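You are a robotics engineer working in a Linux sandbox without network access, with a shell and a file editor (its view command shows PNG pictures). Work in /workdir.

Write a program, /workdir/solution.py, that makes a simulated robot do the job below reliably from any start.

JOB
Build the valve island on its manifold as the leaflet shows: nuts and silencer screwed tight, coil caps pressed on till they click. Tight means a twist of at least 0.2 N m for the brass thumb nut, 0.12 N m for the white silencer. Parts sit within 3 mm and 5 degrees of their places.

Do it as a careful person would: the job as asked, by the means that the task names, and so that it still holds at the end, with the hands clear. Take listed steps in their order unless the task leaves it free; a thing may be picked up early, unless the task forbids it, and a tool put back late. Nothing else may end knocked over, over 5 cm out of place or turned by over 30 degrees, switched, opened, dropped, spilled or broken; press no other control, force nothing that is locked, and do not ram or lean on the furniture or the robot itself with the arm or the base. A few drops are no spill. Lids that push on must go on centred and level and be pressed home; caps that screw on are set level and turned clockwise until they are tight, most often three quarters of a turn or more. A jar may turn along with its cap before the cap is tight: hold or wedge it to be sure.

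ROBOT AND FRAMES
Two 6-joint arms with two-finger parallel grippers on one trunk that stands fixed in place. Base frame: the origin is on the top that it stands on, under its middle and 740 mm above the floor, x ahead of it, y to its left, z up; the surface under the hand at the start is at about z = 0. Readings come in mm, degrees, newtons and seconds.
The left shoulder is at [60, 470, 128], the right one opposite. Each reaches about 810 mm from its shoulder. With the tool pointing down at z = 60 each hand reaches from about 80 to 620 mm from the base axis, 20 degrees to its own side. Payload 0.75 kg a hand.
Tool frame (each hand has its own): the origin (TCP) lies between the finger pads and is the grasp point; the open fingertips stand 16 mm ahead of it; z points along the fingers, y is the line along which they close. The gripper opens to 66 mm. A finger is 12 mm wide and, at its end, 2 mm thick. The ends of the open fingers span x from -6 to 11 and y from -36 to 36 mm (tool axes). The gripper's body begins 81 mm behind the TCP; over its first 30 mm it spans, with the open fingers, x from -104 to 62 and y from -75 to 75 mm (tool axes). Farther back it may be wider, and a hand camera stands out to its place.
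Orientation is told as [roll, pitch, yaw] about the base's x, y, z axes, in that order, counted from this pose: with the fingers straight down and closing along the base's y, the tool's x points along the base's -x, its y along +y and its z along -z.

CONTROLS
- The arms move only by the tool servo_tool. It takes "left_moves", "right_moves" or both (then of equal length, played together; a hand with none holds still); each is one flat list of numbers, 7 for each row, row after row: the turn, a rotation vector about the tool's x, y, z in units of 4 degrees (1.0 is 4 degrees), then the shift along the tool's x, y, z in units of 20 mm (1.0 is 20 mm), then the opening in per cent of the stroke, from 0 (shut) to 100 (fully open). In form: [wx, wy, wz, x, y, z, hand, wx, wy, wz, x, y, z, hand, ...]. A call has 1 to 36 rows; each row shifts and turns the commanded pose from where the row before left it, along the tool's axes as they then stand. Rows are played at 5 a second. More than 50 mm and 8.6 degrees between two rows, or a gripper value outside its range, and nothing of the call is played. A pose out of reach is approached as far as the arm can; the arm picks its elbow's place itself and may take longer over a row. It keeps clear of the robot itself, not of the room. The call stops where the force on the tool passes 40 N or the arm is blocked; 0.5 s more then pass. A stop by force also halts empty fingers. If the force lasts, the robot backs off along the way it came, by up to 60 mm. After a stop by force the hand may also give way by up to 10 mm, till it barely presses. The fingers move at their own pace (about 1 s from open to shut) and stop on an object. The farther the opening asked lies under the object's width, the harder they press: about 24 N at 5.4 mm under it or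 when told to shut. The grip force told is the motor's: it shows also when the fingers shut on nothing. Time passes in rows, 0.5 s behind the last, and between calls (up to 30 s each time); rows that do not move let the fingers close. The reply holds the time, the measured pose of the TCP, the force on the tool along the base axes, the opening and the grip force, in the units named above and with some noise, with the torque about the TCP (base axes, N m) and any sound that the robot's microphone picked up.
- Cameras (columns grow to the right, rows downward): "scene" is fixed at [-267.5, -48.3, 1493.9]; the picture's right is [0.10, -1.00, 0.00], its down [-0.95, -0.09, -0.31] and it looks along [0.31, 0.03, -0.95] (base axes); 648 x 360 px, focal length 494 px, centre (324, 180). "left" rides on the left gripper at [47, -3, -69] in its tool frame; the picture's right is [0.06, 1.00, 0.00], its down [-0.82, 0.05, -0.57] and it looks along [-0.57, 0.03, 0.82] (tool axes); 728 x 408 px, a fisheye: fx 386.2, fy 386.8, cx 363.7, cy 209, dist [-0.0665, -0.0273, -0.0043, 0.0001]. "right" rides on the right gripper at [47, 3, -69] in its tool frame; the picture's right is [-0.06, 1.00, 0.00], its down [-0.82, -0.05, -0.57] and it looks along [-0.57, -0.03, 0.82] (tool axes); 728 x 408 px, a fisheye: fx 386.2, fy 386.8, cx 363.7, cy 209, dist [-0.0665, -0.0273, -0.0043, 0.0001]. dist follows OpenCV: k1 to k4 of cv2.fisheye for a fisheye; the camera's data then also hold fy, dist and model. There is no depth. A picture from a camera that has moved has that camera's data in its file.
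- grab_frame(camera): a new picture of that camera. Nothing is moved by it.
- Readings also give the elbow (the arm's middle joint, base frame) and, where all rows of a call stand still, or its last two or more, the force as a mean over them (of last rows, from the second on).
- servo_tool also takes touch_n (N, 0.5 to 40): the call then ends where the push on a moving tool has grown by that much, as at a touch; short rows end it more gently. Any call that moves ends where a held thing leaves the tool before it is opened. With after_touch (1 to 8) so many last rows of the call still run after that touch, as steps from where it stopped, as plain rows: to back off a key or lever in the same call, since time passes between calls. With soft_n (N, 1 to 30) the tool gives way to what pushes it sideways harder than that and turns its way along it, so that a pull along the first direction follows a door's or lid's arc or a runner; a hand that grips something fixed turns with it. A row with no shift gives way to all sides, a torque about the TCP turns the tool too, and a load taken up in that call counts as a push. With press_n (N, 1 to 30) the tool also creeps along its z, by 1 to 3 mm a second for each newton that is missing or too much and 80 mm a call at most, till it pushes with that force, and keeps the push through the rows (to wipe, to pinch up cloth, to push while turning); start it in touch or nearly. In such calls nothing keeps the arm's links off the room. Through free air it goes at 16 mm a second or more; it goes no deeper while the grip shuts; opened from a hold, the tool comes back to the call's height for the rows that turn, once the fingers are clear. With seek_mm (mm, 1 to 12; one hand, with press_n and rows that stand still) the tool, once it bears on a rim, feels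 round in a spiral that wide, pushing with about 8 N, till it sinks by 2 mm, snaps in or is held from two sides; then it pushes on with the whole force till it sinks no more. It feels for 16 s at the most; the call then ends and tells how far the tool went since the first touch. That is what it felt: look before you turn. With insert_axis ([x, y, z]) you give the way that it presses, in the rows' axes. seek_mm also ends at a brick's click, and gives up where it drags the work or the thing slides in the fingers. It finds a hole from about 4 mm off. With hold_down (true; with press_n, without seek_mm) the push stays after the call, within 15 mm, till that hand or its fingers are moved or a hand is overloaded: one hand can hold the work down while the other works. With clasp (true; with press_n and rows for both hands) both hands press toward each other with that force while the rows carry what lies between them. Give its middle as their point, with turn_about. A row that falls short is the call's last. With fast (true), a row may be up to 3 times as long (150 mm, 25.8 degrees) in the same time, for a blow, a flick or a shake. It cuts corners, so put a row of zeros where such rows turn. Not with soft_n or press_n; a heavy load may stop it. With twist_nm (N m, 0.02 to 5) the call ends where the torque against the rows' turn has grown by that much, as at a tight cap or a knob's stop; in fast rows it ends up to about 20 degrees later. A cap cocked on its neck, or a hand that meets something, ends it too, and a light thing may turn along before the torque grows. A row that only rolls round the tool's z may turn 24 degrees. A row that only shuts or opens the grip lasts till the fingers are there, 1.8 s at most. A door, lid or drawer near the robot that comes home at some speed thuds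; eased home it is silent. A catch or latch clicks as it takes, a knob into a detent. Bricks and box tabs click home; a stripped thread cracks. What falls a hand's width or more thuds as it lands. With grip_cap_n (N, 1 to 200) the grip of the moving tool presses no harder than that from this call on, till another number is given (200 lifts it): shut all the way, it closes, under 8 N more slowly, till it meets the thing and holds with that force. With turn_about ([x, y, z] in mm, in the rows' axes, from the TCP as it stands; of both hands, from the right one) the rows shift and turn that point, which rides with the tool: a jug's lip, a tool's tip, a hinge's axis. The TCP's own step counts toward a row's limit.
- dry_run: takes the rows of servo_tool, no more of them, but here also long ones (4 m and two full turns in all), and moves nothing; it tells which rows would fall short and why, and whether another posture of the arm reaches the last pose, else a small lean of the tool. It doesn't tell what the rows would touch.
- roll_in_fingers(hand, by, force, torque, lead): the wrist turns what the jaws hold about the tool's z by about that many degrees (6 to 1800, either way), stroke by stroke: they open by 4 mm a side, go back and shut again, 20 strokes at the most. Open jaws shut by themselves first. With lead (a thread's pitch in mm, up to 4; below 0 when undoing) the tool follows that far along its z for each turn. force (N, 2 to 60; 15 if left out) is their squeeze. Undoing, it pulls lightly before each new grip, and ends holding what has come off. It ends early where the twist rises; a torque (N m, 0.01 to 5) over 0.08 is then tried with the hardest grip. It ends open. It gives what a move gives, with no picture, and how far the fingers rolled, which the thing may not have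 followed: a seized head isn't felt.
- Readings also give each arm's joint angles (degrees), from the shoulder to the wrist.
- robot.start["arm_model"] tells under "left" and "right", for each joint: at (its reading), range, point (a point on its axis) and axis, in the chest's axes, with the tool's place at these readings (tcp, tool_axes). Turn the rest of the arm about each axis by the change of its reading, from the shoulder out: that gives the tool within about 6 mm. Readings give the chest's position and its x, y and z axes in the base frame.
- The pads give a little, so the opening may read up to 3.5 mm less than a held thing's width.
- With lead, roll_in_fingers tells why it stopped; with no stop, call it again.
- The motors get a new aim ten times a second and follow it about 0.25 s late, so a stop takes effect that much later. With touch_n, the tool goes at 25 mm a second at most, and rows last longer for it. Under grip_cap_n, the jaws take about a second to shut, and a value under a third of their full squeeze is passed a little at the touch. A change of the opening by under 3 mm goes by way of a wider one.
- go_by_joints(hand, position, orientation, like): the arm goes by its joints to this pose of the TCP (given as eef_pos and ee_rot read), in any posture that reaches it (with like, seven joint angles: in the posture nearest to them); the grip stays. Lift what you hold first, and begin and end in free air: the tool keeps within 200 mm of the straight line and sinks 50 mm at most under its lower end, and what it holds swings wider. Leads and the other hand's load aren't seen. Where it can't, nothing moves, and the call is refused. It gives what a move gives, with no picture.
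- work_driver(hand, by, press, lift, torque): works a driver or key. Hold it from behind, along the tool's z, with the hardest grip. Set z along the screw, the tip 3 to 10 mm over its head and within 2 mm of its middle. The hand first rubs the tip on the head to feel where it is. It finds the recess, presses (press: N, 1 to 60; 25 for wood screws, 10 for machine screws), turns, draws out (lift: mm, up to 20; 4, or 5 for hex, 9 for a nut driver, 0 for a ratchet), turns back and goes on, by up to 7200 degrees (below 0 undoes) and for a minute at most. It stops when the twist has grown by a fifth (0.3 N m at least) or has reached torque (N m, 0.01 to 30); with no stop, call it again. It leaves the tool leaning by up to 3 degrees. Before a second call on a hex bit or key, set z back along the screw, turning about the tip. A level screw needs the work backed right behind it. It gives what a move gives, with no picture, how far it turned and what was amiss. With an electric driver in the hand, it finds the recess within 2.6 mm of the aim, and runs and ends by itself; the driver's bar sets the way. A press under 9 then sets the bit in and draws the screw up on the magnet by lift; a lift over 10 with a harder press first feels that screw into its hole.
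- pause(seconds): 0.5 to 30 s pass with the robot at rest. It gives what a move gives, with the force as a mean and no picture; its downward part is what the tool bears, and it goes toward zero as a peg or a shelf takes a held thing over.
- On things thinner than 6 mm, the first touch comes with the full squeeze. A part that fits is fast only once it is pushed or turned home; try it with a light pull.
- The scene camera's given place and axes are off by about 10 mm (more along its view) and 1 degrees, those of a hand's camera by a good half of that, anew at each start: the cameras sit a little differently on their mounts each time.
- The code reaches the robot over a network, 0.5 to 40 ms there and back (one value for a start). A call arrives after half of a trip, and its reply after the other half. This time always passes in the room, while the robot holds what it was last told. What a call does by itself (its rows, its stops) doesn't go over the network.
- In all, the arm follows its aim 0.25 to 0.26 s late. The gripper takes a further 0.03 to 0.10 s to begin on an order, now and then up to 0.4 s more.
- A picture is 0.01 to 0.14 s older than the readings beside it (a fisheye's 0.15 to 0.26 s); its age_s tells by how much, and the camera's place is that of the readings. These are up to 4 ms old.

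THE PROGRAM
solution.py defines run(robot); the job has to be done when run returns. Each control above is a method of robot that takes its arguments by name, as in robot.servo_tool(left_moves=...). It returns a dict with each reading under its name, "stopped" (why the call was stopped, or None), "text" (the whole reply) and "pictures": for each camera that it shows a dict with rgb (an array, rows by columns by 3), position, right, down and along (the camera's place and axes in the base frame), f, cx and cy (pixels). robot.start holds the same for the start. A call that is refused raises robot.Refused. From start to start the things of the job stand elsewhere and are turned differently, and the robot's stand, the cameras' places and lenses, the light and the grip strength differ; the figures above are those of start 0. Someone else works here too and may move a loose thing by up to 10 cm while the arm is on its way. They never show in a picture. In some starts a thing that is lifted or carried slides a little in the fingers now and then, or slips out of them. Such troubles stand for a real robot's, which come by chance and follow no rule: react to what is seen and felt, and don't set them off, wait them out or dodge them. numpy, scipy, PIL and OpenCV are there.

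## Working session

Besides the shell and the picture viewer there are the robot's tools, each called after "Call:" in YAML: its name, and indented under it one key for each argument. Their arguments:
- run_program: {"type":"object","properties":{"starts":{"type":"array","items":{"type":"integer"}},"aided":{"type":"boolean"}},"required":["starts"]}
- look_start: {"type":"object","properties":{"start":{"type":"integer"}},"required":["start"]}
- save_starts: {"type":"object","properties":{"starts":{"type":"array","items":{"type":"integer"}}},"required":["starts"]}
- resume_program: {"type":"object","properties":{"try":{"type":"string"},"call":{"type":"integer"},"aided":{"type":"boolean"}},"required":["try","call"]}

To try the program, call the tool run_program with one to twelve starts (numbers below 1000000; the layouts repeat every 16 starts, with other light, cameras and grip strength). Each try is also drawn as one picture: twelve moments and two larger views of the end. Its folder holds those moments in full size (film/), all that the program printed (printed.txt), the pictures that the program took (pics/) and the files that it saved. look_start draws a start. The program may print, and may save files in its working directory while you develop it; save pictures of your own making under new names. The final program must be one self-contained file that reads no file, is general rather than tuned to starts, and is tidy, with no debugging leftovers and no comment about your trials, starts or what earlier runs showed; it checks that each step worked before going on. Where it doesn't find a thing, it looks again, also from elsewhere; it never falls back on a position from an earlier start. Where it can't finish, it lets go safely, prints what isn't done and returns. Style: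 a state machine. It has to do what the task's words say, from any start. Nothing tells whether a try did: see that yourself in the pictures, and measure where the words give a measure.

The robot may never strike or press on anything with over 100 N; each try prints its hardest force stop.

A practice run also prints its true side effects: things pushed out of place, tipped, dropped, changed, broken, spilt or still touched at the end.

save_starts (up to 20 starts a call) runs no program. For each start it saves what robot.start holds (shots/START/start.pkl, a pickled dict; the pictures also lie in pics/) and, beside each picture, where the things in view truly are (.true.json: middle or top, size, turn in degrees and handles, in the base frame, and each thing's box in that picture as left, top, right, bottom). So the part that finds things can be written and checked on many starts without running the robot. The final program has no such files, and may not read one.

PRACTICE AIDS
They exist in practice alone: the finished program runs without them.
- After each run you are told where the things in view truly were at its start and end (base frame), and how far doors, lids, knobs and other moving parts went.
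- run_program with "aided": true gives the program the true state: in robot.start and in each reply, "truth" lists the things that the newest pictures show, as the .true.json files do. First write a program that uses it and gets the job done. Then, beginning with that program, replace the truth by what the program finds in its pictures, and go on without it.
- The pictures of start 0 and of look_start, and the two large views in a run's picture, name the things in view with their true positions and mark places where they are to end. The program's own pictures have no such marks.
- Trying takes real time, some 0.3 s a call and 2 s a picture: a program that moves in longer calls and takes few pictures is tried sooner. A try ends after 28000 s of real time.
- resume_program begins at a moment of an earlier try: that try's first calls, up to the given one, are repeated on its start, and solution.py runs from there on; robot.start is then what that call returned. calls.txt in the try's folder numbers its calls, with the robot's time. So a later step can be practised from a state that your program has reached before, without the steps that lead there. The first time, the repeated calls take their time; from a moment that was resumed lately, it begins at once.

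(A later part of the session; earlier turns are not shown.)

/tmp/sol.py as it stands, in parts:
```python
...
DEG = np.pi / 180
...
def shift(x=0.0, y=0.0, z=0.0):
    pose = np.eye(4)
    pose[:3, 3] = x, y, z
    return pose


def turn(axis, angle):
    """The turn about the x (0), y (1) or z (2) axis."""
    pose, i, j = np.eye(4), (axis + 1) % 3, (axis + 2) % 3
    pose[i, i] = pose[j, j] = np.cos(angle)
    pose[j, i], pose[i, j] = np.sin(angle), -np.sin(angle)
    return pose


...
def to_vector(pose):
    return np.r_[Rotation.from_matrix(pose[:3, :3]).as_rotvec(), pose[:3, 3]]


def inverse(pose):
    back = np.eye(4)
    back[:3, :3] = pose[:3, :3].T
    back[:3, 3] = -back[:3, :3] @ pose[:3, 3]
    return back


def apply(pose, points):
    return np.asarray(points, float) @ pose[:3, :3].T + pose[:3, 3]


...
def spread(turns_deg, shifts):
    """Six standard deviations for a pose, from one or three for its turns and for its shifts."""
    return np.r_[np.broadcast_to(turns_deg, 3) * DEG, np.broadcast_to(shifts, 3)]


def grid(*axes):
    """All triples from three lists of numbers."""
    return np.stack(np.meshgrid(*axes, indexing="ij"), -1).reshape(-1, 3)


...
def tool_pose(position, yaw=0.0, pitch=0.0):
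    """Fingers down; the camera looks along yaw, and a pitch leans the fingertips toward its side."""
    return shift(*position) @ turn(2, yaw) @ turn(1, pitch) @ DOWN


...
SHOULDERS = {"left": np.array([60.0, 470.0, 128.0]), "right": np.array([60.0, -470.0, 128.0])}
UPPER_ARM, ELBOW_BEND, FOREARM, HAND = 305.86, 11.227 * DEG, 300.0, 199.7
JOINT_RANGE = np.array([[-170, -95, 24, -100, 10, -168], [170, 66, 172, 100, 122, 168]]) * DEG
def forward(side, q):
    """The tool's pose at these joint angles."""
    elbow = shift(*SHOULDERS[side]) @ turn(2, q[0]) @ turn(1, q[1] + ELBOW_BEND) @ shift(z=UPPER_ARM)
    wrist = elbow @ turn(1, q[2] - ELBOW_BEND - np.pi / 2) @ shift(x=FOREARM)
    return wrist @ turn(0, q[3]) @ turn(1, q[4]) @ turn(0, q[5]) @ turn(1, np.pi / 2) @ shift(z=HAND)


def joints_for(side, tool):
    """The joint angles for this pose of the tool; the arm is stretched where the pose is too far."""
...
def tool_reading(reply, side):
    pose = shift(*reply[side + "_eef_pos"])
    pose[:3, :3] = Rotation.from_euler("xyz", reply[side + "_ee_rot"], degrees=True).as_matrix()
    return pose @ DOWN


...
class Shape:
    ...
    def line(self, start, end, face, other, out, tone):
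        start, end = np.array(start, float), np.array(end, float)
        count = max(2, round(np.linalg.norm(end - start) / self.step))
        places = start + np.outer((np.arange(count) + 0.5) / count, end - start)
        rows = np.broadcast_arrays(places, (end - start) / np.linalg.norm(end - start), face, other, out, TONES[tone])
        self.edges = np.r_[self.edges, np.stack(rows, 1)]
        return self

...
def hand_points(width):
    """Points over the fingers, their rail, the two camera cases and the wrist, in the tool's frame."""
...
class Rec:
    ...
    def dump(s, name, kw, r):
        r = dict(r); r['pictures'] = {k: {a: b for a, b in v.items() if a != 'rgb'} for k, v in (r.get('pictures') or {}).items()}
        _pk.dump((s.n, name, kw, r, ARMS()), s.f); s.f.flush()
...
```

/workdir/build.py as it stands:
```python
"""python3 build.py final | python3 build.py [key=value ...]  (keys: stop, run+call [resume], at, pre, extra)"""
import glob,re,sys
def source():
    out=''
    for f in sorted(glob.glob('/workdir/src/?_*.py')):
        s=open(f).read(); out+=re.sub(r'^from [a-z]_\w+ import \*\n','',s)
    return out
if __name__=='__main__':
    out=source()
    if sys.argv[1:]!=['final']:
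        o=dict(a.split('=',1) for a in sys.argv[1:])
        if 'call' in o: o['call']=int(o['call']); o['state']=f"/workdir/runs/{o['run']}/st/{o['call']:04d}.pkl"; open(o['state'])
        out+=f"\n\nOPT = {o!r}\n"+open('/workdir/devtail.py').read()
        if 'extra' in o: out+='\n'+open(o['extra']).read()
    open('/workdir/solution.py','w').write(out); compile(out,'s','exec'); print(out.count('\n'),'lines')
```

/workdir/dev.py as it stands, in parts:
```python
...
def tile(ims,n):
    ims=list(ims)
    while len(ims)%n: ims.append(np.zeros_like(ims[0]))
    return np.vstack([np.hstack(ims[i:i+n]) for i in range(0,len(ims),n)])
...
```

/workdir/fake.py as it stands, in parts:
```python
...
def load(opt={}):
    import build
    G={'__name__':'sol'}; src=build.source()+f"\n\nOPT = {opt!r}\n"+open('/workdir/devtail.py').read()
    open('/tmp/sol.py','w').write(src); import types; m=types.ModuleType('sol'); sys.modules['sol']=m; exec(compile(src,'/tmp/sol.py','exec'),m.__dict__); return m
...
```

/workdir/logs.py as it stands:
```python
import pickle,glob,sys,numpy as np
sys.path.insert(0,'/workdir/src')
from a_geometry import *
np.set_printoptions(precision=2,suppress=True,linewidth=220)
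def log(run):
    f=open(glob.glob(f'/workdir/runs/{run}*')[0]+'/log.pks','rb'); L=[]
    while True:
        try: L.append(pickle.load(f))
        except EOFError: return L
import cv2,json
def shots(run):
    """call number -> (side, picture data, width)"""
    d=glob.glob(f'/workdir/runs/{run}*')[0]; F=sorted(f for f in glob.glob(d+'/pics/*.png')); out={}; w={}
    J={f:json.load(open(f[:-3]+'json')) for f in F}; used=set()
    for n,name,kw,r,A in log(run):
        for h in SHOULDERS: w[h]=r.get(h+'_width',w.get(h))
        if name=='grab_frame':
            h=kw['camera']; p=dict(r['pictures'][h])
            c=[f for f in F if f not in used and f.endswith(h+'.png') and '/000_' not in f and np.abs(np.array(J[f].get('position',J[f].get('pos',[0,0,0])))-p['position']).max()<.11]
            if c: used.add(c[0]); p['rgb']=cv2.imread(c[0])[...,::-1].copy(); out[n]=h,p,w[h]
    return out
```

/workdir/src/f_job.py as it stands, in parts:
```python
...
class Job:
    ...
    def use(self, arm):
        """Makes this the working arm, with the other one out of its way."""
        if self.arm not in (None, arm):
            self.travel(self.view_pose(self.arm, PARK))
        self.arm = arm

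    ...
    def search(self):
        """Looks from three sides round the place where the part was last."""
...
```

```bash
cd /workdir && grep -h "out of reach" runs/017_start*/trace.txt | sed -E 's/ +/ /g; s/.*\["//; s/.*\[.//' | cut -c1-400 | sed -E 's/[0-9]+/N/g' | sort | uniq -c | sort -rn | head; grep -c "out of reach" runs/017_start*/trace.txt; cat > t13.py <<'E'
from logs import *
for run in ('017_start2','017_start6','017_start1','017_start5'):
    for n,name,kw,r,A in log(run):
        if name=='servo_tool' and 'out of reach' in r['text']:
            h='left' if 'left_moves' in kw else 'right'; T=tool_reading(r,h)
            print(run,n,h,(joints_for(h,T)/DEG).round(),'aim',(A[h]['aim']/DEG).round(),'rel',(T[:3,3]-SHOULDERS[h]*[1,1,0]).round(),r[h+'_joint angles'])
E
python3 t13.py | head -30
```

```text
     14 .N]
runs/017_start1/trace.txt:0
runs/017_start2/trace.txt:10
runs/017_start5/trace.txt:0
runs/017_start6/trace.txt:4
017_start2 403 left [-28. -31. 152.  -1.  58. -57.] aim [-27. -29. 155.  -2.  53. -55.] rel [138. -77.  63.] [28.0, -30.9, 0.0, 151.7, 1.1, 58.4, 56.4]
017_start2 404 left [-28. -31. 152.  -1.  58. -57.] aim [-27. -24. 158.  -2.  44. -55.] rel [137. -77.  63.] [28.0, -30.9, 0.0, 151.7, 1.1, 58.3, 56.4]
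017_start2 417 left [-28. -35. 151.  -1.  63. -56.] aim [-26. -25. 161.  -3.  43. -53.] rel [132. -73.  78.] [27.7, -35.0, 0.0, 150.9, 1.1, 62.9, 55.7]
017_start2 420 left [-28. -34. 152.   0.  60. -56.] aim [-26. -18. 165.  -3.  31. -53.] rel [136. -72.  71.] [28.1, -33.9, 0.0, 151.7, 0.0, 60.5, 55.6]
017_start2 432 left [-29. -37. 150.  -0.  65. 123.] aim [-28. -26. 164.  -3.  38. 124.] rel [132. -75.  87.] [29.2, -37.2, 0.0, 149.9, 0.4, 64.8, -122.7]
017_start2 433 left [-29. -37. 151.  -0.  64. 122.] aim [-28. -20. 168.  -3.  30. 124.] rel [127. -72.  81.] [29.4, -37.2, 0.0, 151.3, 0.2, 64.1, -122.2]
017_start2 434 left [-30. -36. 152.   0.  61. 121.] aim [-29. -15. 170.  -4.  23. 124.] rel [130. -75.  75.] [30.2, -36.2, 0.0, 151.9, -0.2, 61.5, -121.3]
017_start2 436 left [-30. -36. 152.   0.  62. 121.] aim [-29. -11. 172.  -4.  17. 124.] rel [129. -75.  74.] [30.3, -35.7, 0.0, 151.9, -0.2, 61.8, -121.5]
017_start2 449 left [-31. -38. 151.   0.  66. 121.] aim [-29. -14. 175.  -4.  18. 124.] rel [124. -74.  86.] [30.7, -38.4, 0.0, 150.8, 0.0, 65.7, -121.1]
017_start2 450 left [-31. -38. 152.   0.  64. 121.] aim [-29.  -9. 177.  -4.  11. 124.] rel [127. -75.  82.] [30.9, -38.1, 0.0, 151.5, -0.4, 63.6, -121.1]
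017_start6 653 right [  32.  -19.  140.   10.   86. -153.] aim [  32.  -13.  144.   11.   76. -156.] rel [ 90.  98. 102.] [31.7, -19.2, 0.0, 139.8, 10.4, 86.0, -153.3]
017_start6 662 right [ 34. -22. 142.  12.  86.  28.] aim [ 34. -10. 153.  12.  64.  22.] rel [ 73.  99. 101.] [33.6, -21.5, 0.0, 142.3, 12.2, 86.0, 28.3]
017_start6 663 right [ 34. -22. 142.  12.  86.  28.] aim [ 34.  -4. 156.  12.  56.  20.] rel [ 72.  99. 101.] [33.6, -21.5, 0.0, 142.3, 12.2, 86.0, 28.3]
017_start6 665 right [ 33. -22. 143.  12.  86.  28.] aim [ 34.   0. 158.  13.  50.  19.] rel [ 72.  97. 100.] [33.1, -21.8, 0.0, 142.7, 12.2, 85.9, 27.7]
```

```bash
cd /workdir && python3 - <<'E'
from logs import *
for run,N in (('017_start2',(403,449)),('017_start6',(653,662))):
    for n,name,kw,r,A in log(run):
        if n in N: print([l for l in r['text'].split('\n') if 'reach' in l])
E
python3 - <<'E'
import pickle,glob
print(glob.glob('/workdir/shots/*'))
d=pickle.load(open(glob.glob('/workdir/shots/*/start.pkl')[0],'rb')); 
import pprint; pprint.pprint(d['arm_model']['right'],width=200)
E
```

```text
["left hand out of reach, approached as far as the arm can: row 4 (row 4: the arm would meet the robot's body; short by 5.0 mm and 0.0 degrees)"]
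["left hand out of reach, approached as far as the arm can: row 2 (row 2: the arm would meet the robot's body; short by 5.0 mm and 0.0 degrees)"]
["right hand out of reach, approached as far as the arm can: row 11 (row 11: the arm would meet the robot's body; short by 11.0 mm and 0.0 degrees)"]
["right hand out of reach, approached as far as the arm can: row 9 (row 9: the arm would meet the robot's body; short by 11.0 mm and 0.0 degrees)"]
['/workdir/shots/3', '/workdir/shots/8', '/workdir/shots/5', '/workdir/shots/9', '/workdir/shots/2', '/workdir/shots/11', '/workdir/shots/13', '/workdir/shots/6', '/workdir/shots/14', '/workdir/shots/7', '/workdir/shots/0', '/workdir/shots/10', '/workdir/shots/15', '/workdir/shots/12', '/workdir/shots/4', '/workdir/shots/1']
{'at': [63.52, 45.01, 0.0, 15.85, 0.07, 120.13, 63.22],
 'axis': [[0.0, 0.0, 1.0], [-0.8951, 0.4458, 0.0], [0.0, 0.0, 0.0], [-0.8951, 0.4458, 0.0], [0.3894, 0.7818, 0.487], [-0.8954, 0.4453, 0.0011], [-0.0086, -0.0149, -0.9999]],
 'point': [[60.0, -470.0, -48.0], [60.0, -470.0, 0.0], [60.0, -470.0, 0.0], [173.4, -242.4, 170.0], [251.2, -86.1, 267.4], [290.2, -7.9, 316.1], [289.3, -9.4, 211.4]],
 'range': [[-175.0, 175.0], [-104.0, 70.0], [0.0, 0.0], [2.0, 178.0], [-175.0, 175.0], [-105.0, 126.0], [-175.0, 175.0]],
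 'slides': [False, False, False, False, False, False, False],
 'tcp': [288.5, -10.8, 116.4],
 'tool_axes': [[-1.0, -0.005, 0.0079], [-0.0051, 0.9999, -0.0148], [-0.0078, -0.0149, -0.9999]]}
```

```bash
cd /workdir && cat off.py | head -60; python3 - <<'E'
import json,glob,numpy as np
for s in range(16):
    seen={}
    for f in glob.glob(f'/workdir/shots/{s}/pics/*.true.json'):
        d=json.load(open(f)); 
        for t in (d if isinstance(d,list) else d.get('things',d.get('truth'))):
            p=t.get('middle') or t.get('top'); seen[(t['name'],round(p[0]),round(p[1]))]=t
    out=[]
    for (n,x,y),t in seen.items():
        r=min(np.hypot(x-60,y-470),np.hypot(x-60,y+470)); rm=np.hypot(x+10,y)
        if r<230 or rm<130 or r>545 and 'plate' not in n and 'bar' not in n: out.append(f"{n.split()[-1] if 'valve' not in n else n}({x},{y}) r{r:.0f} m{rm:.0f} t{t.get('turn',t.get('turned'))}")
    print(s,len(seen),'; '.join(out))
print(t)
E
```

```text
from dev import *
from e_plan import *
C=pickle.load(open('/workdir/v/cal.pkl','rb'))
def survey(s):
    L=pickle.load(open(f'/workdir/runs/006_start{s}/log.pkl','rb')); M=L[0]['M']; P=[]
    for h in SHOULDERS:
        Q=[C[s,h].picture(e['pic'],66) for e in pics(f'006_start{s}','survey',h)]
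        G=grid(np.arange(-400,130,20),np.arange(-560,561,20),[0.]); grey=np.median(np.concatenate([c[k]*150 for c,k in (p.colours(G) for p in Q)]),0)
        for p in Q: p.grey=grey
        P+=Q
    return P,M,L[0]['truth']
def top(p,c,z,w,h,s):
    v,u=np.mgrid[:h,:w]; X=np.stack([c[0]-(v-h/2)/s,c[1]-(u-w/2)/s,np.full(u.shape,z)],-1); uv=p.project(X).astype(np.float32)
    im=cv2.remap(p.rgb,uv[...,0],uv[...,1],cv2.INTER_CUBIC); return (255*(im/255.)**.8).astype(np.uint8)Traceback (most recent call last):
  File "<stdin>", line 7, in <module>
TypeError: 'NoneType' object is not subscriptable
```

```bash
cd /workdir && head -c 900 $(ls shots/0/pics/*.true.json | head -1); ls shots/0/pics/
```

```text
{"time_s": 0.0, "things": [{"name": "green seal plate", "centre": [330.0, 339.0, 16.0], "size": [26.0, 70.0, 3.0], "yaw": -90.0, "tilt": 0, "foot_top_z": [14.0, 17.0], "box": [512, 25, 567, 105]}, {"name": "blue valve", "centre": [70.0, 313.0, 32.0], "size": [26.0, 70.0, 63.0], "yaw": 109.0, "tilt": 0, "foot_top_z": [0.0, 63.0], "box": [487, -151, 554, -111]}, {"name": "black coil", "centre": [291.0, -343.0, 15.0], "size": [26.0, 39.0, 30.0], "yaw": 10.0, "tilt": 0, "foot_top_z": [0.0, 30.0], "box": [-3, 75, 21, 115]}, {"name": "green seal plate", "centre": [330.0, 283.0, 16.0], "size": [26.0, 70.0, 3.0], "yaw": -90.0, "tilt": 0, "foot_top_z": [14.0, 17.0], "box": [461, 18, 513, 98]}, {"name": "silver valve", "centre": [227.0, 413.0, 32.0], "size": [26.0, 70.0, 63.0], "yaw": 80.0, "tilt": 0, "foot_top_z": [0.0, 63.0], "box": [556, -61, 658, 44]}, {"name": "black coil", "centre": [493.0, 000_left.json
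000_left.png
000_left.true.json
000_right.json
000_right.png
000_right.true.json
000_scene.json
000_scene.png
000_scene.true.json
```

```bash
cd /workdir && python3 - <<'E'
import json,glob,numpy as np,pickle
A={}
for s in range(16):
    seen={}
    for f in glob.glob(f'/workdir/shots/{s}/pics/*.true.json'):
        for t in json.load(open(f))['things']:
            p=t['centre']; seen[(t['name'],round(p[0]),round(p[1]))]=t
    out=[]
    for (n,x,y),t in seen.items():
        r=min(np.hypot(x-60,y-470),np.hypot(x-60,y+470)); rm=np.hypot(x+10,y)
        if r<230 or rm<130 or r>545 and 'plate' not in n and 'bar' not in n: out.append(f"{n.split()[-1] if 'valve' not in n else n}({x},{y}) r{r:.0f} m{rm:.0f} t{t['yaw']:.0f}")
        if t['tilt']>2: out.append(f"TILT {n} {t['tilt']}")
    print(s,len(seen),'; '.join(out)); A[s]=list(seen.values())
pickle.dump(A,open('v/truth16.pkl','wb'))
print({t['name'] for s in A for t in A[s]})
E
```

```text
0 16 blue valve(70,313) r157 m323 t109; silver valve(227,413) r176 m476 t80; blue valve(174,288) r215 m342 t-130; TILT clamp bar 3; cap(44,-281) r190 m286 t-60; cap(204,-302) r221 m370 t70
1 16 silver valve(451,-25) r592 m462 t-92; coil(204,-296) r226 m365 t175; coil(260,-390) r215 m474 t-68
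2 16 silver valve(191,391) r153 m440 t-59
3 16 silver valve(188,358) r170 m409 t-47; coil(103,-271) r204 m294 t96; coil(244,-373) r208 m451 t31
4 16 blue valve(265,428) r209 m509 t-127; coil(145,-320) r172 m356 t-35; blue valve(451,45) r577 m463 t-96; TILT clamp bar 33
5 16 blue valve(191,319) r200 m377 t-70; cap(620,-147) r646 m647 t130
6 16 blue valve(239,354) r213 m433 t56; silver valve(267,442) r209 m522 t-9; coil(128,-366) r124 m391 t90; cap(450,67) r561 m465 t-26
7 16 blue valve(100,56) r416 m123 t-140; coil(207,-499) r150 m544 t46; blue valve(282,442) r224 m530 t31; coil(266,-373) r228 m464 t-64
8 16 blue valve(242,413) r191 m484 t-91
9 16 coil(195,-291) r224 m356 t-173; blue valve(145,258) r228 m301 t-5
10 16 blue valve(90,267) r205 m285 t148; silver valve(171,350) r163 m394 t-178; coil(280,-441) r222 m528 t-12; coil(2,-301) r179 m301 t88; blue valve(232,386) r191 m456 t-31; coil(211,-399) r167 m456 t35; cap(274,-386) r230 m479 t26
11 16 silver valve(457,50) r578 m470 t-70; blue valve(578,220) r575 m628 t-102; cap(104,-267) r208 m290 t135
12 16 silver valve(201,400) r157 m452 t-85; cap(451,38) r583 m463 t-16
13 16 silver valve(101,270) r204 m292 t-31; coil(203,-373) r173 m430 t112; coil(121,-271) r208 m301 t81
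14 16 blue valve(104,317) r159 m337 t-158; cap(239,-352) r214 m431 t-120
15 16 silver valve(592,196) r598 m633 t-144; coil(217,-482) r157 m533 t-137
{'blue valve', 'yellow coil cap', 'black coil', 'green seal plate', 'clamp bar', 'silver valve'}
```

```bash
cd /workdir && cat > x_dry.py <<'E'
def run(robot):
    import time
    out=[]; t0=time.time()
    for side in ('right',):
        T0=tool_reading(robot.start,side); rng=np.random.default_rng(int(_os.getcwd().split('start')[-1]))
        for k in range(260):
            # a way that closes in on the arm's own foot
            az=rng.uniform(-10,100)*DEG; z=rng.choice([20,30,45,70,110,160]); yaw=rng.uniform(-180,180)*DEG
            pitch=rng.choice([0,15,30,45,60])*rng.choice([-1,1])*DEG
            P=[tool_pose((60+r*np.cos(az),-470+r*np.sin(az),z),yaw,pitch) for r in np.arange(330,60,-10)]
            q=joints_for(side,P[0])
            if not ((q>JOINT_RANGE[0])&(q<JOINT_RANGE[1])).all(): continue
            q0=joints_for(side,T0); W=[forward(side,q0+(q-q0)*s) for s in np.arange(1,7)/7]+P
            rows=[]; A=T0
            for B in W: rows+=[*(to_vector(inverse(A)@B)/spread(4,20)),100]; A=B
            try: r=robot.dry_run(**{side+'_moves':[float(v) for v in rows]})
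            except robot.Refused as e: print('ref',e); continue
            out.append((side,az,z,yaw,pitch,W,{k:v for k,v in r.items() if k!='pictures'}))
            if k<2: print(r)
    _pk.dump(out,open('dry.pkl','wb')); print(len(out),time.time()-t0)
E
python3 build.py extra=x_dry.py
```

```text
1757 lines
```

Call:
run_program:
  starts: [1,2]
  aided: true

```text
start 1: the program ran to its end; ended at 11 s after 226 calls; force stops 0; side effects: none; picture: runs/018_start1/film.png
truly, at the start (base frame, mm): green seal plate middle [430.0, 339.0, 16.0], turned -90.0 degrees; blue valve middle [264.0, 356.0, 32.0], turned 154.0 degrees; black coil middle [277.0, -204.0, 15.0], turned 93.0 degrees; green seal plate middle [430.0, 283.0, 16.0], turned -90.0 degrees; silver valve middle [266.0, 248.0, 32.0], turned -13.0 degrees; black coil middle [302.0, -155.0, 15.0], turned 81.0 degrees; green seal plate middle [430.0, 227.0, 16.0], turned -90.0 degrees; silver valve middle [451.0, -25.0, 32.0], turned -92.0 degrees; black coil middle [204.0, -296.0, 15.0], turned 175.0 degrees; green seal plate middle [429.0, 169.0, 16.0], turned -96.0 degrees; blue valve middle [551.0, 291.0, 32.0], turned 122.0 degrees; black coil middle [260.0, -390.0, 15.0], turned -68.0 degrees; clamp bar middle [213.0, -17.0, 4.0], turned -91.0 degrees; yellow coil cap middle [121.0, 7.0, 7.0], turned 137.0 degrees; yellow coil cap middle [164.0, -101.0, 7.0], turned -174.0 degrees; yellow coil cap middle [387.0, -354.0, 7.0], turned 4.0 degrees
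truly, at the end (base frame, mm): green seal plate middle [430.0, 339.0, 16.0], turned -90.0 degrees; blue valve middle [264.0, 356.0, 32.0], turned 154.0 degrees; black coil middle [277.0, -204.0, 15.0], turned 93.0 degrees; green seal plate middle [430.0, 283.0, 16.0], turned -90.0 degrees; silver valve middle [266.0, 248.0, 32.0], turned -13.0 degrees; black coil middle [302.0, -155.0, 15.0], turned 81.0 degrees; green seal plate middle [430.0, 227.0, 16.0], turned -90.0 degrees; silver valve middle [451.0, -25.0, 32.0], turned -92.0 degrees; black coil middle [204.0, -296.0, 15.0], turned 175.0 degrees; green seal plate middle [429.0, 169.0, 16.0], turned -96.0 degrees; blue valve middle [551.0, 291.0, 32.0], turned 122.0 degrees; black coil middle [260.0, -390.0, 15.0], turned -68.0 degrees; clamp bar middle [213.0, -17.0, 4.0], turned -91.0 degrees; yellow coil cap middle [121.0, 7.0, 7.0], turned 137.0 degrees; yellow coil cap middle [164.0, -101.0, 7.0], turned -174.0 degrees; yellow coil cap middle [387.0, -354.0, 7.0], turned 4.0 degrees
{'stopped': None, 'text': 'every row is in reach', 'every row is in reach': '', 'truth': [{'name': 'green seal plate', 'centre': [430.0, 339.0, 16.0], 'size': [26.0, 70.0, 3.0], 'yaw': -90.0, 'tilt': 0, 'foot_top_z': [14.0, 17.0]}, {'name': 'blue valve', 'centre': [264.0, 356.0, 32.0], 'size': [26.0, 70.0, 63.0], 'yaw': 154.0, 'tilt': 0, 'foot_top_z': [0.0, 63.0]}, {'name': 'black coil', 'centre': [277.0, -204.0, 15.0], 'size': [26.0, 39.0, 30.0], 'yaw': 93.0, 'tilt': 0, 'foot_top_z': [0.0, 30.0]}, {'name': 'green seal plate', 'centre': [430.0, 283.0, 16.0], 'size': [26.0, 70.0, 3.0], 'yaw': -90.0, 'tilt': 0, 'foot_top_z': [14.0, 17.0]}, {'name': 'silver valve', 'centre': [266.0, 248.0, 32.0], 'size': [26.0, 70.0, 63.0], 'yaw':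 -13.0, 'tilt': 0, 'foot_top_z': [0.0, 63.0]}, {'name': 'black coil', 'centre': [302.0, -155.0, 15.0], 'size': [26.0, 39.0, 30.0], 'yaw': 81.0, 'tilt': 0, 'foot_top_z': [0.0, 30.0]}, {'name': 'green seal plate', 'centre': [430.0, 227.0, 16.0], 'size': [26.0, 70.0, 3.0], 'yaw': -90.0, 'tilt': 0, 'foot_top_z': [14.0, 17.0]}, {'name': 'silver valve', 'centre': [451.0, -25.0, 32.0], 'size': [26.0, 70.0, 63.0], 'yaw': -92.0, 'tilt': 0, 'foot_top_z': [0.0, 63.0]}, {'name': 'black coil', 'centre': [204.0, -296.0, 15.0], 'size': [26.0, 39.0, 30.0], 'yaw': 175.0, 'tilt': 0, 'foot_top_z': [0.0, 30.0]}, {'name': 'green seal plate', 'centre': [429.0, 169.0, 16.0], 'size': [26.0, 70.0, 3.0], 'yaw': -96.0, 'tilt': 0, 'foot_top_z': [14.0, 17.0]}, {'name': 'blue valve', 'centre': [551.0, 291.0, 32.0], 'size': [26.0, 70.0, 63.0], 'yaw': 122.0, 'tilt': 0, 'foot_top_z': [0.0, 63.0]}, {'name': 'black coil', 'centre': [260.0, -390.0, 15.0], 'size': [26.0, 39.0, 30.0], 'yaw': -68.0, 'tilt': 0, 'foot_top_z': [0.0, 30.0]}, {'name': 'clamp bar', 'centre': [213.0, -17.0, 4.0], 'size': [268.0, 16.0, 8.0], 'yaw': -91.0, 'tilt': 0, 'foot_top_z': [0.0, 8.0]}, {'name': 'yellow coil cap', 'centre': [121.0, 7.0, 7.0], 'size': [19.0, 19.0, 14.0], 'yaw': 137.0, 'tilt': 0, 'foot_top_z': [0.0, 14.0]}, {'name': 'yellow coil cap', 'centre': [164.0, -101.0, 7.0], 'size': [19.0, 19.0, 14.0], 'yaw': -174.0, 'tilt': 0, 'foot_top_z': [0.0, 14.0]}, {'name': 'yellow coil cap', 'centre': [387.0, -354.0, 7.0], 'size': [19.0, 19.0, 14.0], 'yaw': 4.0, 'tilt': 0, 'foot_top_z': [0.0, 14.0]}], 'pictures': {}}
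226 72.3093512058258

start 2: the program ran to its end; ended at 9 s after 231 calls; force stops 0; side effects: none; picture: runs/018_start2/film.png
truly, at the start (base frame, mm): green seal plate middle [428.0, 386.0, 16.0], turned -89.0 degrees; blue valve middle [453.0, 495.0, 32.0], turned -131.0 degrees; black coil middle [303.0, -382.0, 15.0], turned -57.0 degrees; green seal plate middle [431.0, 329.0, 16.0], turned -90.0 degrees; silver valve middle [191.0, 391.0, 32.0], turned -59.0 degrees; black coil middle [413.0, -287.0, 15.0], turned 29.0 degrees; green seal plate middle [430.0, 272.0, 16.0], turned -86.0 degrees; silver valve middle [163.0, 182.0, 32.0], turned 83.0 degrees; black coil middle [110.0, -77.0, 15.0], turned -3.0 degrees; green seal plate middle [430.0, 221.0, 16.0], turned -90.0 degrees; blue valve middle [244.0, 291.0, 32.0], turned -47.0 degrees; black coil middle [557.0, -397.0, 15.0], turned 2.0 degrees; clamp bar middle [232.0, 14.0, 12.0], turned -88.0 degrees; yellow coil cap middle [231.0, -301.0, 7.0], turned -57.0 degrees; yellow coil cap middle [283.0, -141.0, 7.0], turned -69.0 degrees; yellow coil cap middle [388.0, -346.0, 7.0], turned 55.0 degrees
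truly, at the end (base frame, mm): green seal plate middle [428.0, 386.0, 16.0], turned -89.0 degrees; blue valve middle [453.0, 495.0, 32.0], turned -131.0 degrees; black coil middle [303.0, -382.0, 15.0], turned -57.0 degrees; green seal plate middle [431.0, 329.0, 16.0], turned -90.0 degrees; silver valve middle [191.0, 391.0, 32.0], turned -59.0 degrees; black coil middle [413.0, -287.0, 15.0], turned 29.0 degrees; green seal plate middle [430.0, 272.0, 16.0], turned -86.0 degrees; silver valve middle [163.0, 182.0, 32.0], turned 83.0 degrees; black coil middle [110.0, -77.0, 15.0], turned -3.0 degrees; green seal plate middle [430.0, 221.0, 16.0], turned -90.0 degrees; blue valve middle [244.0, 291.0, 32.0], turned -47.0 degrees; black coil middle [557.0, -397.0, 15.0], turned 2.0 degrees; clamp bar middle [232.0, 14.0, 12.0], turned -88.0 degrees; yellow coil cap middle [231.0, -301.0, 7.0], turned -57.0 degrees; yellow coil cap middle [283.0, -141.0, 7.0], turned -69.0 degrees; yellow coil cap middle [388.0, -346.0, 7.0], turned 55.0 degrees
he last pose from here)", 'right hand would fall short': "row 23, 24, 25, 26, 27, 28, 29, 30, 31, 32, 33 (row 23: the arm would meet the robot's body; short by 6.0 mm and 0.0 degrees; no clear posture reaches the last pose from here)", 'truth': [{'name': 'green seal plate', 'centre': [428.0, 386.0, 16.0], 'size': [26.0, 70.0, 3.0], 'yaw': -89.0, 'tilt': 0, 'foot_top_z': [14.0, 17.0]}, {'name': 'blue valve', 'centre': [453.0, 495.0, 32.0], 'size': [26.0, 70.0, 63.0], 'yaw': -131.0, 'tilt': 0, 'foot_top_z': [0.0, 63.0]}, {'name': 'black coil', 'centre': [303.0, -382.0, 15.0], 'size': [26.0, 39.0, 30.0], 'yaw': -57.0, 'tilt': 0, 'foot_top_z': [0.0, 30.0]}, {'name': 'green seal plate', 'centre': [431.0, 329.0, 16.0], 'size': [26.0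, 70.0, 3.0], 'yaw': -90.0, 'tilt': 0, 'foot_top_z': [14.0, 17.0]}, {'name': 'silver valve', 'centre': [191.0, 391.0, 32.0], 'size': [26.0, 70.0, 63.0], 'yaw': -59.0, 'tilt': 0, 'foot_top_z': [0.0, 63.0]}, {'name': 'black coil', 'centre': [413.0, -287.0, 15.0], 'size': [26.0, 39.0, 30.0], 'yaw': 29.0, 'tilt': 0, 'foot_top_z': [0.0, 30.0]}, {'name': 'green seal plate', 'centre': [430.0, 272.0, 16.0], 'size': [26.0, 70.0, 3.0], 'yaw': -86.0, 'tilt': 0, 'foot_top_z': [14.0, 17.0]}, {'name': 'silver valve', 'centre': [163.0, 182.0, 32.0], 'size': [26.0, 70.0, 63.0], 'yaw': 83.0, 'tilt': 0, 'foot_top_z': [0.0, 63.0]}, {'name': 'black coil', 'centre': [110.0, -77.0, 15.0], 'size': [26.0, 39.0, 30.0], 'yaw': -3.0, 'tilt': 0, 'foot_top_z': [0.0, 30.0]}, {'name': 'green seal plate', 'centre': [430.0, 221.0, 16.0], 'size': [26.0, 70.0, 3.0], 'yaw': -90.0, 'tilt': 0, 'foot_top_z': [14.0, 17.0]}, {'name': 'blue valve', 'centre': [244.0, 291.0, 32.0], 'size': [26.0, 70.0, 63.0], 'yaw': -47.0, 'tilt': 0, 'foot_top_z': [0.0, 63.0]}, {'name': 'black coil', 'centre': [557.0, -397.0, 15.0], 'size': [26.0, 39.0, 30.0], 'yaw': 2.0, 'tilt': 0, 'foot_top_z': [0.0, 30.0]}, {'name': 'clamp bar', 'centre': [232.0, 14.0, 12.0], 'size': [268.0, 16.0, 8.0], 'yaw': -88.0, 'tilt': 0, 'foot_top_z': [8.0, 16.0]}, {'name': 'yellow coil cap', 'centre': [231.0, -301.0, 7.0], 'size': [19.0, 19.0, 14.0], 'yaw': -57.0, 'tilt': 0, 'foot_top_z': [0.0, 14.0]}, {'name': 'yellow coil cap', 'centre': [283.0, -141.0, 7.0], 'size': [19.0, 19.0, 14.0], 'yaw': -69.0, 'tilt': 0, 'foot_top_z': [0.0, 14.0]}, {'name': 'yellow coil cap', 'centre': [388.0, -346.0, 7.0], 'size': [19.0, 19.0, 14.0], 'yaw': 55.0, 'tilt': 0, 'foot_top_z': [0.0, 14.0]}], 'pictures': {}}
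231 75.66877055168152
```

```bash
cd /workdir && cat > t14.py <<'E'
from logs import *
import re,collections
from b_shapes import *
D=[]; why=collections.Counter()
for s in (1,2):
    for side,az,z,yaw,pitch,W,r in pickle.load(open(f'runs/018_start{s}/dry.pkl','rb')):
        m=re.search(r'row (\d+): ([^;]*); short by ([\d.]+) mm and ([\d.]+)',r['text'])
        why[m[2] if m else r['text'][:30]]+=1
        if m and int(m[1])>7 and 'body' in m[2]:
            k=int(m[1])-1; T=W[k].copy(); T[:2,3]+=float(m[3])*np.array([np.cos(az),np.sin(az)])
            D.append((az,z,yaw,pitch,T,joints_for('right',T),float(m[3])))
if __name__=='__main__':
    print(why,len(D))
    R=[]
    for az,z,yaw,pitch,T,q,sh in D:
        r=np.hypot(*(T[:2,3]-(60,-470))); w=apply(T,(0,0,-HAND))-(60,-470,0); rel=(yaw-az+np.pi)%(2*np.pi)-np.pi
        R.append((pitch/DEG,z,rel/DEG,r,np.hypot(*w[:2]),w[2],*q[1:5]/DEG,sh))
    R=np.array(sorted(R))
    for row in R[R[:,0]==0][::2]: print(row.round())
E
python3 t14.py
```

```text
Counter({"the arm would meet the robot's body": 411, 'every row is in reach': 45, "the arm can't take that pose from this posture": 1}) 398
[   0.   20. -161.  154.  154.  220.  -23.  157.   -0.   46.    4.]
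[   0.   20. -133.  163.  163.  220.  -21.  155.   -0.   46.   13.]
[  0.  20. -97. 177. 177. 220. -18. 153.  -0.  45.   7.]
[  0.  20. -48. 176. 176. 220. -18. 153.  -0.  45.   6.]
[  0.  20.  -3. 136. 136. 220. -28. 160.  -0.  48.   6.]
[  0.  20.  27. 158. 158. 220. -22. 156.   0.  46.   8.]
[  0.  20. 140. 156. 156. 220. -23. 156.   0.  46.   6.]
[   0.   30. -148.  152.  152.  230.  -26.  156.   -0.   50.   12.]
[  0.  30. -67. 179. 179. 230. -19. 152.  -0.  48.   9.]
[  0.  30.  -5. 131. 131. 230. -31. 159.  -0.  52.  11.]
[  0.  30.  36. 162. 162. 230. -23. 154.   0.  49.  12.]
[  0.  30. 147. 166. 166. 230. -22. 154.   0.  49.   6.]
[   0.   45. -143.  157.  157.  245.  -27.  154.   -0.   54.    7.]
[  0.  45. -99. 171. 171. 245. -24. 151.  -0.  53.  11.]
[  0.  45. -81. 172. 172. 245. -24. 151.  -0.  53.  12.]
[  0.  45. -76. 174. 174. 245. -23. 151.  -0.  53.   4.]
[  0.  45. -38. 149. 149. 245. -29. 155.  -0.  55.   9.]
[  0.  45.  32. 156. 156. 245. -28. 154.   0.  54.   6.]
[  0.  45.  45. 166. 166. 245. -25. 152.   0.  53.   6.]
[  0.  45. 108. 164. 164. 245. -26. 152.   0.  53.   4.]
[  0.  45. 116. 173. 173. 245. -24. 151.   0.  53.  13.]
[  0.  45. 150. 157. 157. 245. -27. 154.   0.  54.   7.]
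[   0.   70. -161.  132.  132.  270.  -38.  154.   -0.   64.   12.]
[   0.   70. -146.  144.  144.  270.  -35.  152.   -0.   62.    4.]
[   0.   70. -108.  155.  155.  270.  -32.  151.   -0.   61.    5.]
[   0.   70. -100.  160.  160.  270.  -31.  150.   -0.   61.   10.]
[  0.  70. -78. 154. 154. 270. -32. 151.  -0.  61.   4.]
[  0.  70. -26. 146. 146. 270. -34. 152.  -0.  62.   6.]
[  0.  70.  12. 118. 118. 270. -42. 156.   0.  66.   8.]
[  0.  70.  52. 160. 160. 270. -31. 150.   0.  61.  10.]
[  0.  70.  88. 154. 154. 270. -32. 151.   0.  61.   4.]
[  0.  70. 145. 131. 131. 270. -38. 154.   0.  64.  11.]
[   0.  110. -161.   79.   79.  310.  -57.  153.   -0.   84.    9.]
[   0.  110. -134.   94.   94.  310.  -53.  152.   -0.   81.    4.]
[  0. 110. -40.  90.  90. 310. -54. 152.  -0.  82.  10.]
[  0. 110. 118. 100. 100. 310. -51. 151.   0.  80.  10.]
```

```bash
cd /workdir && cat > t15.py <<'E'
from t14 import *
from scipy.optimize import least_squares
HP=hand_points(66.); HP=np.r_[HP]
S=SHOULDERS['right']*[1,1,0]
P=[]
for az,z,yaw,pitch,T,q,sh in D:
    P.append(apply(turn(2,-q[0])@shift(*-S)@T,HP))
P=np.array(P); Q=np.array([d[5] for d in D]); PI=np.array([d[3] for d in D])/DEG; Z=np.array([d[1] for d in D])
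def cyl(P,R,H):
    a=np.hypot(P[...,0],P[...,1])-R; b=P[...,2]-H
    return np.hypot(np.maximum(a,0),np.maximum(b,0))+np.minimum(np.maximum(a,b),0)
def model(v):
    return np.minimum(cyl(P,v[0],v[1]),cyl(P,v[2],v[3])).min(1)
d=model([70,165,100,8]); print(np.percentile(d,[0,5,25,50,75,95,100]))
r=least_squares(lambda v:model(v)-v[4],[70,165,100,8,20],loss='soft_l1',f_scale=4); print(r.x,np.percentile(r.fun,[0,5,25,50,75,95,100]))
e=r.fun
for i in np.argsort(-abs(e))[:25]:
    az,z,yaw,pitch,T,q,sh=D[i]; k=np.minimum(cyl(P[i],*r.x[:2]),cyl(P[i],*r.x[2:4])).argmin()
    print(round(e[i]),z,round(pitch/DEG),round(((yaw-az+np.pi)%(2*np.pi)-np.pi)/DEG),'r',round(np.hypot(*(T[:2,3]-S[:2]))),(q/DEG).round(),HP[k].round(),P[i,k].round())
E
python3 t15.py
```

```text
[-37.05 -22.31  -5.    16.18  27.73  37.49  45.53]
[ 688.66  772.18  741.29  696.78 -627.48] [-24.7  -12.77  -3.53  -0.06   3.73  10.02  25.16]
25 160 30 168 r 105 [ 135.  -74.  151.  -30.   97. -103.] [-12.  36. -14.] [ -3. -86. 166.]
-25 30 0 159 r 140 [  96.  -29.  158.    0.   51. -159.] [-112.   22.  -90.] [ 27.  19. 120.]
-23 20 45 28 r 120 [ 76.   7. 141.  -9.  76.  -7.] [ 9. 35. 16.] [91. -2. 15.]
23 160 -45 34 r 139 [ -58.  -56.  154.   43.   97. -109.] [ 22.  47. -33.] [  4.  82. 168.]
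21 160 30 157 r 108 [114. -68. 151. -30.  96. -93.] [-12.  36. -14.] [  5. -82. 166.]
-21 20 45 -21 r 118 [ 79.   8. 141.   7.  76.   5.] [  9. -35.  16.] [92. -8. 15.]
20 110 15 -165 r 126 [ -9. -57. 154.   7.  69. 154.] [-28. -40. -56.] [ 70.  41. 157.]
18 160 30 145 r 108 [125. -62. 150. -30.  97. -82.] [-9. 45. -6.] [  3. -79. 161.]
-18 20 0 -161 r 154 [ 95. -23. 157.  -0.  46. 161.] [-112.  -22. -106.] [ 41. -15. 126.]
-17 20 45 18 r 120 [ 85.   8. 140.  -6.  76.  -4.] [ 9. 35. 16.] [96. 12. 15.]
-17 30 -45 146 r 124 [  74.    5.  141.   11.   78. -171.] [-1. 35. 16.] [97.  8. 20.]
17 110 15 -164 r 124 [  8. -58. 155.   7.  70. 151.] [-28. -40. -56.] [ 67.  40. 157.]
-17 70 15 168 r 157 [  59.  -44.  158.   -6.   52. -160.] [-112.    7.  -90.] [ 28.  17. 128.]
-17 70 15 -168 r 155 [ 75. -45. 158.   6.  52. 158.] [-112.  -22.  -90.] [ 22.  -4. 128.]
-17 70 15 157 r 147 [  86.  -46.  159.  -10.   55. -141.] [-112.   22.  -90.] [ 23.  27. 128.]
-16 20 -60 -53 r 211 [111.  10. 158. -69.  64. 167.] [  22.  -77. -104.] [ 81. -49.  53.]
-16 20 -60 47 r 215 [  33.    9.  161.   75.   62. -169.] [  22.   77. -104.] [71. 58. 53.]
16 160 45 -123 r 119 [ 11. -43. 150.  35. 102.  51.] [ -9. -45.  -6.] [ 11.  77. 158.]
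16 160 30 -141 r 107 [-29. -60. 149.  29.  98.  78.] [ -9. -45.  -6.] [  5.  76. 161.]
16 160 30 -141 r 108 [-50. -60. 149.  29.  97.  79.] [ -9. -45.  -6.] [  6.  76. 161.]
-16 110 30 -110 r 108 [ -3. -43. 154.  25.  87.  53.] [-19. -57. -33.] [ 36.  27. 129.]
-16 30 0 -159 r 153 [  2. -25. 156.  -0.  50. 159.] [-112.  -22.  -90.] [ 41. -20. 120.]
-16 20 45 -37 r 132 [ 61.   8. 140.  13.  76.  10.] [  9. -35.  16.] [97. 16. 15.]
15 160 -60 48 r 149 [  15.  -37.  155.   47.  100. -132.] [ 25.  54. -44.] [ 20.  73. 160.]
15 160 30 -137 r 104 [-38. -59. 149.  29.  99.  74.] [ -7. -42.   1.] [  5.  76. 156.]
```

```bash
cd /workdir && cat > t15.py <<'E'
from t14 import *
from scipy.optimize import least_squares, differential_evolution
S=SHOULDERS['right']*[1,1,0]
TT=np.array([turn(2,-d[5][0])@shift(*-S)@d[4] for d in D]); Q=np.array([d[5] for d in D])
def pts(L): return np.einsum('nij,kj->nki',TT[:,:3,:3],np.array(L,float))+TT[:,None,:3,3]
def cyl(P,R,H):
    a=np.hypot(P[...,0],P[...,1])-R; b=P[...,2]-H
    return np.hypot(np.maximum(a,0),np.maximum(b,0))+np.minimum(np.maximum(a,b),0)
def model(v):
    a,b,ra,c,rc,rf,R,H,R2,H2,x0,q3=v
    P=pts([(x0,y,-b) for y in np.linspace(-a,a,7)]+[(0,0,-z) for z in np.linspace(c,200,5)]+[(4,s*35,z) for s in(-1,1) for z in (10,-20,-50)])
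    rad=np.r_[[ra]*7,[rc]*5,[rf]*6]
    d=(np.minimum(cyl(P,R,H),cyl(P,R2,H2))-rad).min(1)
    return np.minimum(d,(q3-Q[:,2]/DEG)*5)
r=differential_evolution(lambda v:np.log1p((model(v)/4)**2).mean(),[(30,90),(60,130),(0,70),(20,150),(0,70),(0,30),(30,110),(40,200),(70,130),(0,60),(-30,30),(150,175)],maxiter=150,popsize=10,seed=1,tol=1e-4)
print(r.x.round(1),r.fun); e=model(r.x); print(np.percentile(e,[0,1,5,25,50,75,95,99,100]))
for i in np.argsort(-abs(e))[:8]:
    az,z,yaw,pitch,T,q,sh=D[i]
    print(round(e[i]),z,round(pitch/DEG),round(((yaw-az+np.pi)%(2*np.pi)-np.pi)/DEG),'r',round(np.hypot(*(T[:2,3]-S[:2]))),(q/DEG).round())
E
python3 t15.py
```

```text
[ 32.9  64.8  65.   20.   43.7  30.   40.  120.8  89.3  60.   -0.7 160.3] 1.2566865883183218
[-51.65 -28.33 -12.25  -3.8    0.23   6.51  19.8   33.8   44.21]
-52 45 -45 -22 r 206 [ 65. -30. 171. -75.  38. 119.]
-51 70 -45 -10 r 206 [ 14. -47. 170. -54.  26.  73.]
44 20 15 -168 r 238 [-12. -14. 151.   8.  28. 158.]
39 20 15 -149 r 224 [-16. -15. 153.  18.  32. 126.]
37 20 15 152 r 224 [  98.  -16.  153.  -17.   32. -131.]
-35 70 -45 -29 r 187 [106. -38. 167. -57.  55. 113.]
34 160 30 168 r 105 [ 135.  -74.  151.  -30.   97. -103.]
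34 160 30 157 r 108 [114. -68. 151. -30.  96. -93.]
```

```bash
cd /workdir
cat > t15.py <<'E'
from t14 import *
from scipy.optimize import least_squares, differential_evolution
S=SHOULDERS['right']*[1,1,0]
TT=np.array([turn(2,-d[5][0])@shift(*-S)@d[4] for d in D]); Q=np.array([d[5] for d in D])
HP=hand_points(66.)
P=np.einsum('nij,kj->nki',TT[:,:3,:3],HP)+TT[:,None,:3,3]
import matplotlib; matplotlib.use('Agg'); import matplotlib.pyplot as plt
f,a=plt.subplots(1,3,figsize=(16,6))
P=P.reshape(-1,3); k=np.hypot(P[:,0],P[:,1])<150; P=P[k]; isd=np.tile(HP[:,0]<-45,len(TT))[k]
for ax,m in zip(a[:2],(~isd,isd)): ax.plot(np.hypot(P[m,0],P[m,1]),P[m,2],',k'); ax.set_xlim(0,150); ax.set_ylim(0,300); ax.grid()
m=(P[:,2]>100)&(P[:,2]<150); a[2].plot(P[m,0],P[m,1],',k'); a[2].axis('equal'); a[2].grid()
plt.tight_layout(); plt.savefig('v/a.png',dpi=80)
E
python3 t15.py 2>&1 | tail -3
```

```text
    import matplotlib; matplotlib.use('Agg'); import matplotlib.pyplot as plt
    ^^^^^^^^^^^^^^^^^
ModuleNotFoundError: No module named 'matplotlib'
```

```bash
cd /workdir && cat > t15.py <<'E'
from t14 import *
S=SHOULDERS['right']*[1,1,0]
TT=np.array([turn(2,-d[5][0])@shift(*-S)@d[4] for d in D]); Q=np.array([d[5] for d in D])
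HP=hand_points(66.)
P=np.einsum('nij,kj->nki',TT[:,:3,:3],HP)+TT[:,None,:3,3]
P=P.reshape(-1,3); k=np.hypot(P[:,0],P[:,1])<150; P=P[k]; isd=np.tile(HP[:,0]<-45,len(TT))[k]
def plot(x,y,x0,x1,y0,y1,s=2):
    im=np.full(((y1-y0)*s,(x1-x0)*s,3),255,np.uint8)
    for g in range(-300,400,50):
        cv2.line(im,((g-x0)*s,0),((g-x0)*s,999),(255,200,200)); cv2.line(im,(0,(y1-g)*s),(999,(y1-g)*s),(255,200,200))
    i=((y1-y)*s).astype(int); j=((x-x0)*s).astype(int); m=(i>=0)&(i<im.shape[0])&(j>=0)&(j<im.shape[1]); im[i[m],j[m]]=0; return im
ims=[plot(np.hypot(P[m,0],P[m,1]),P[m,2],0,150,0,300) for m in (~isd,isd)]
m=(P[:,2]>90)&(P[:,2]<150); ims.append(plot(P[m,0],P[m,1],-50,150,-150,150))
m=(P[:,2]>150)&(P[:,2]<220); ims.append(plot(P[m,0],P[m,1],-50,150,-150,150))
cv2.imwrite('v/a.png',np.hstack(ims))
E
python3 t15.py 2>&1 | tail -3
```

```text
(no output)
```

View /workdir/v/a.png

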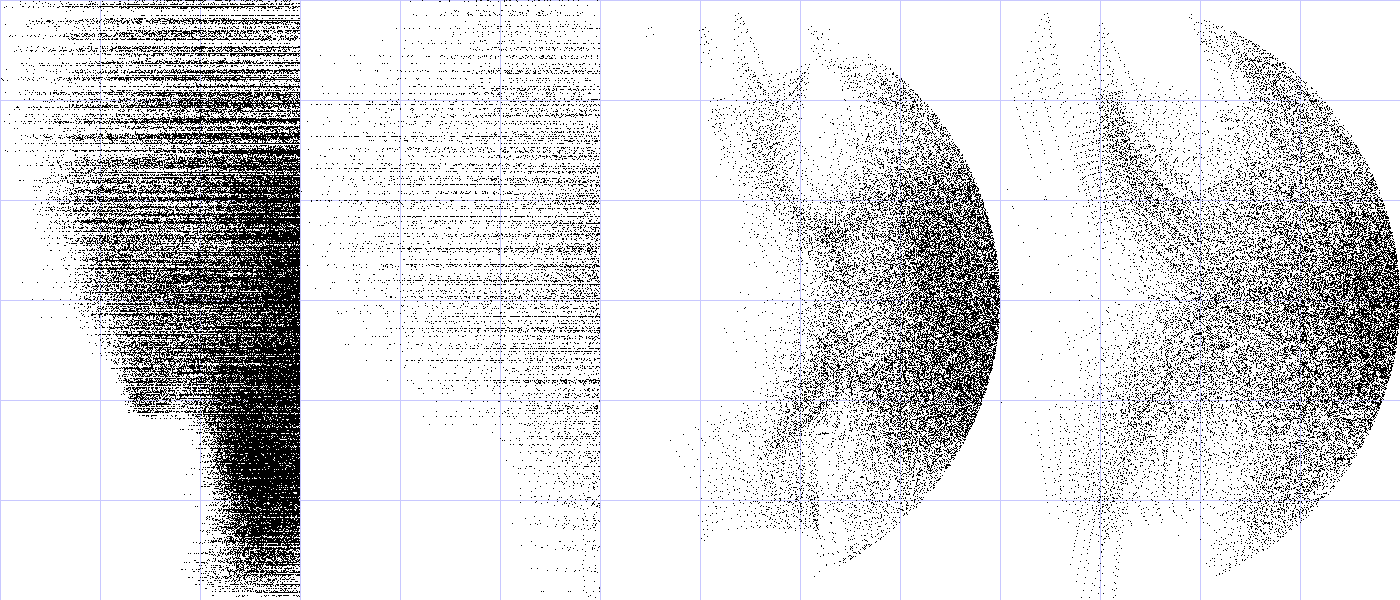

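```bash
cd /workdir && cat > t15.py <<'E'
from t14 import *
from scipy.optimize import least_squares, differential_evolution
S=SHOULDERS['right']*[1,1,0]
TT=np.array([turn(2,-d[5][0])@shift(*-S)@d[4] for d in D]); Q=np.array([d[5] for d in D])
HP=hand_points(66.)
P=np.einsum('nij,kj->nki',TT[:,:3,:3],HP)+TT[:,None,:3,3]; RHO=np.hypot(P[...,0],P[...,1]); Z=P[...,2]
def cyl(R,H):
    a=RHO-R; b=Z-H
    return (np.hypot(np.maximum(a,0),np.maximum(b,0))+np.minimum(np.maximum(a,b),0))
def model(v): return np.minimum(np.minimum(cyl(v[0],v[1]),cyl(v[2],v[3])).min(1),(v[4]-Q[:,2]/DEG)*5)
r=differential_evolution(lambda v:np.log1p((model(v)/4)**2).mean(),[(80,130),(60,120),(20,90),(100,250),(150,178)],maxiter=25,popsize=8,seed=1,tol=1e-3)
print(r.x.round(1),r.fun)
for v in (r.x,[100,92,50,165,172],[100,92,65,165,172],[98,90,40,165,172]):
    e=model(v); print(np.percentile(e,[0,1,5,25,50,75,95,99,100]))
e=model([100,92,50,165,172])
for i in np.r_[np.argsort(-e)[:12],np.argsort(e)[:6]]:
    az,z,yaw,pitch,T,q,sh=D[i]
    print(round(e[i]),z,round(pitch/DEG),round(((yaw-az+np.pi)%(2*np.pi)-np.pi)/DEG),'r',round(np.hypot(*(T[:2,3]-S[:2]))),(q/DEG).round())
E
python3 t15.py 2>&1 | tail -30
```

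```text
[108.5  91.4  40.9 179.9 170.8] 0.7488097030613494
[-24.89 -17.97 -11.56  -3.67  -0.21   2.76   7.34   9.53  17.23]
[-27.09 -20.62  -8.    -0.35   4.12   9.22  14.69  16.94  18.38]
[-37.05 -29.47 -18.83  -4.43   2.63   8.99  14.28  16.74  18.38]
[-20.58 -12.92  -4.54   2.32   7.03  11.54  16.97  19.44  23.23]
18 45 -60 136 r 152 [  15.   16.  131.   18.   91. -169.]
18 45 45 19 r 143 [ 33.   6. 135.  -7.  84.  -6.]
17 30 -45 125 r 153 [ -34.    6.  139.   20.   76. -164.]
17 160 30 168 r 105 [ 135.  -74.  151.  -30.   97. -103.]
17 160 30 157 r 108 [114. -68. 151. -30.  96. -93.]
17 45 -60 -127 r 153 [ 60.  15. 134. -21.  89. 168.]
17 70 -30 162 r 132 [  50.  -12.  141.    5.   80. -172.]
17 160 -45 34 r 139 [ -58.  -56.  154.   43.   97. -109.]
16 30 15 -56 r 172 [-20. -13. 147.  12.  57.  36.]
16 45 -60 -135 r 150 [ 54.  16. 132. -18.  90. 169.]
16 20 -60 59 r 224 [ -57.   12.  153.   66.   65. -164.]
16 30 60 66 r 156 [ 56.  17. 137. -27.  83. -13.]
-27 70 15 -168 r 155 [ 75. -45. 158.   6.  52. 158.]
-26 70 15 168 r 157 [  59.  -44.  158.   -6.   52. -160.]
-24 110 -30 -8 r 109 [102. -78. 161. -26.  82.  62.]
-23 110 30 -161 r 154 [-26. -60. 159.  24.  62. 125.]
-21 160 45 173 r 163 [  96.  -73.  158.  -34.   65. -128.]
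-20 160 45 -159 r 136 [-19. -66. 157.  44. 101.  78.]
```

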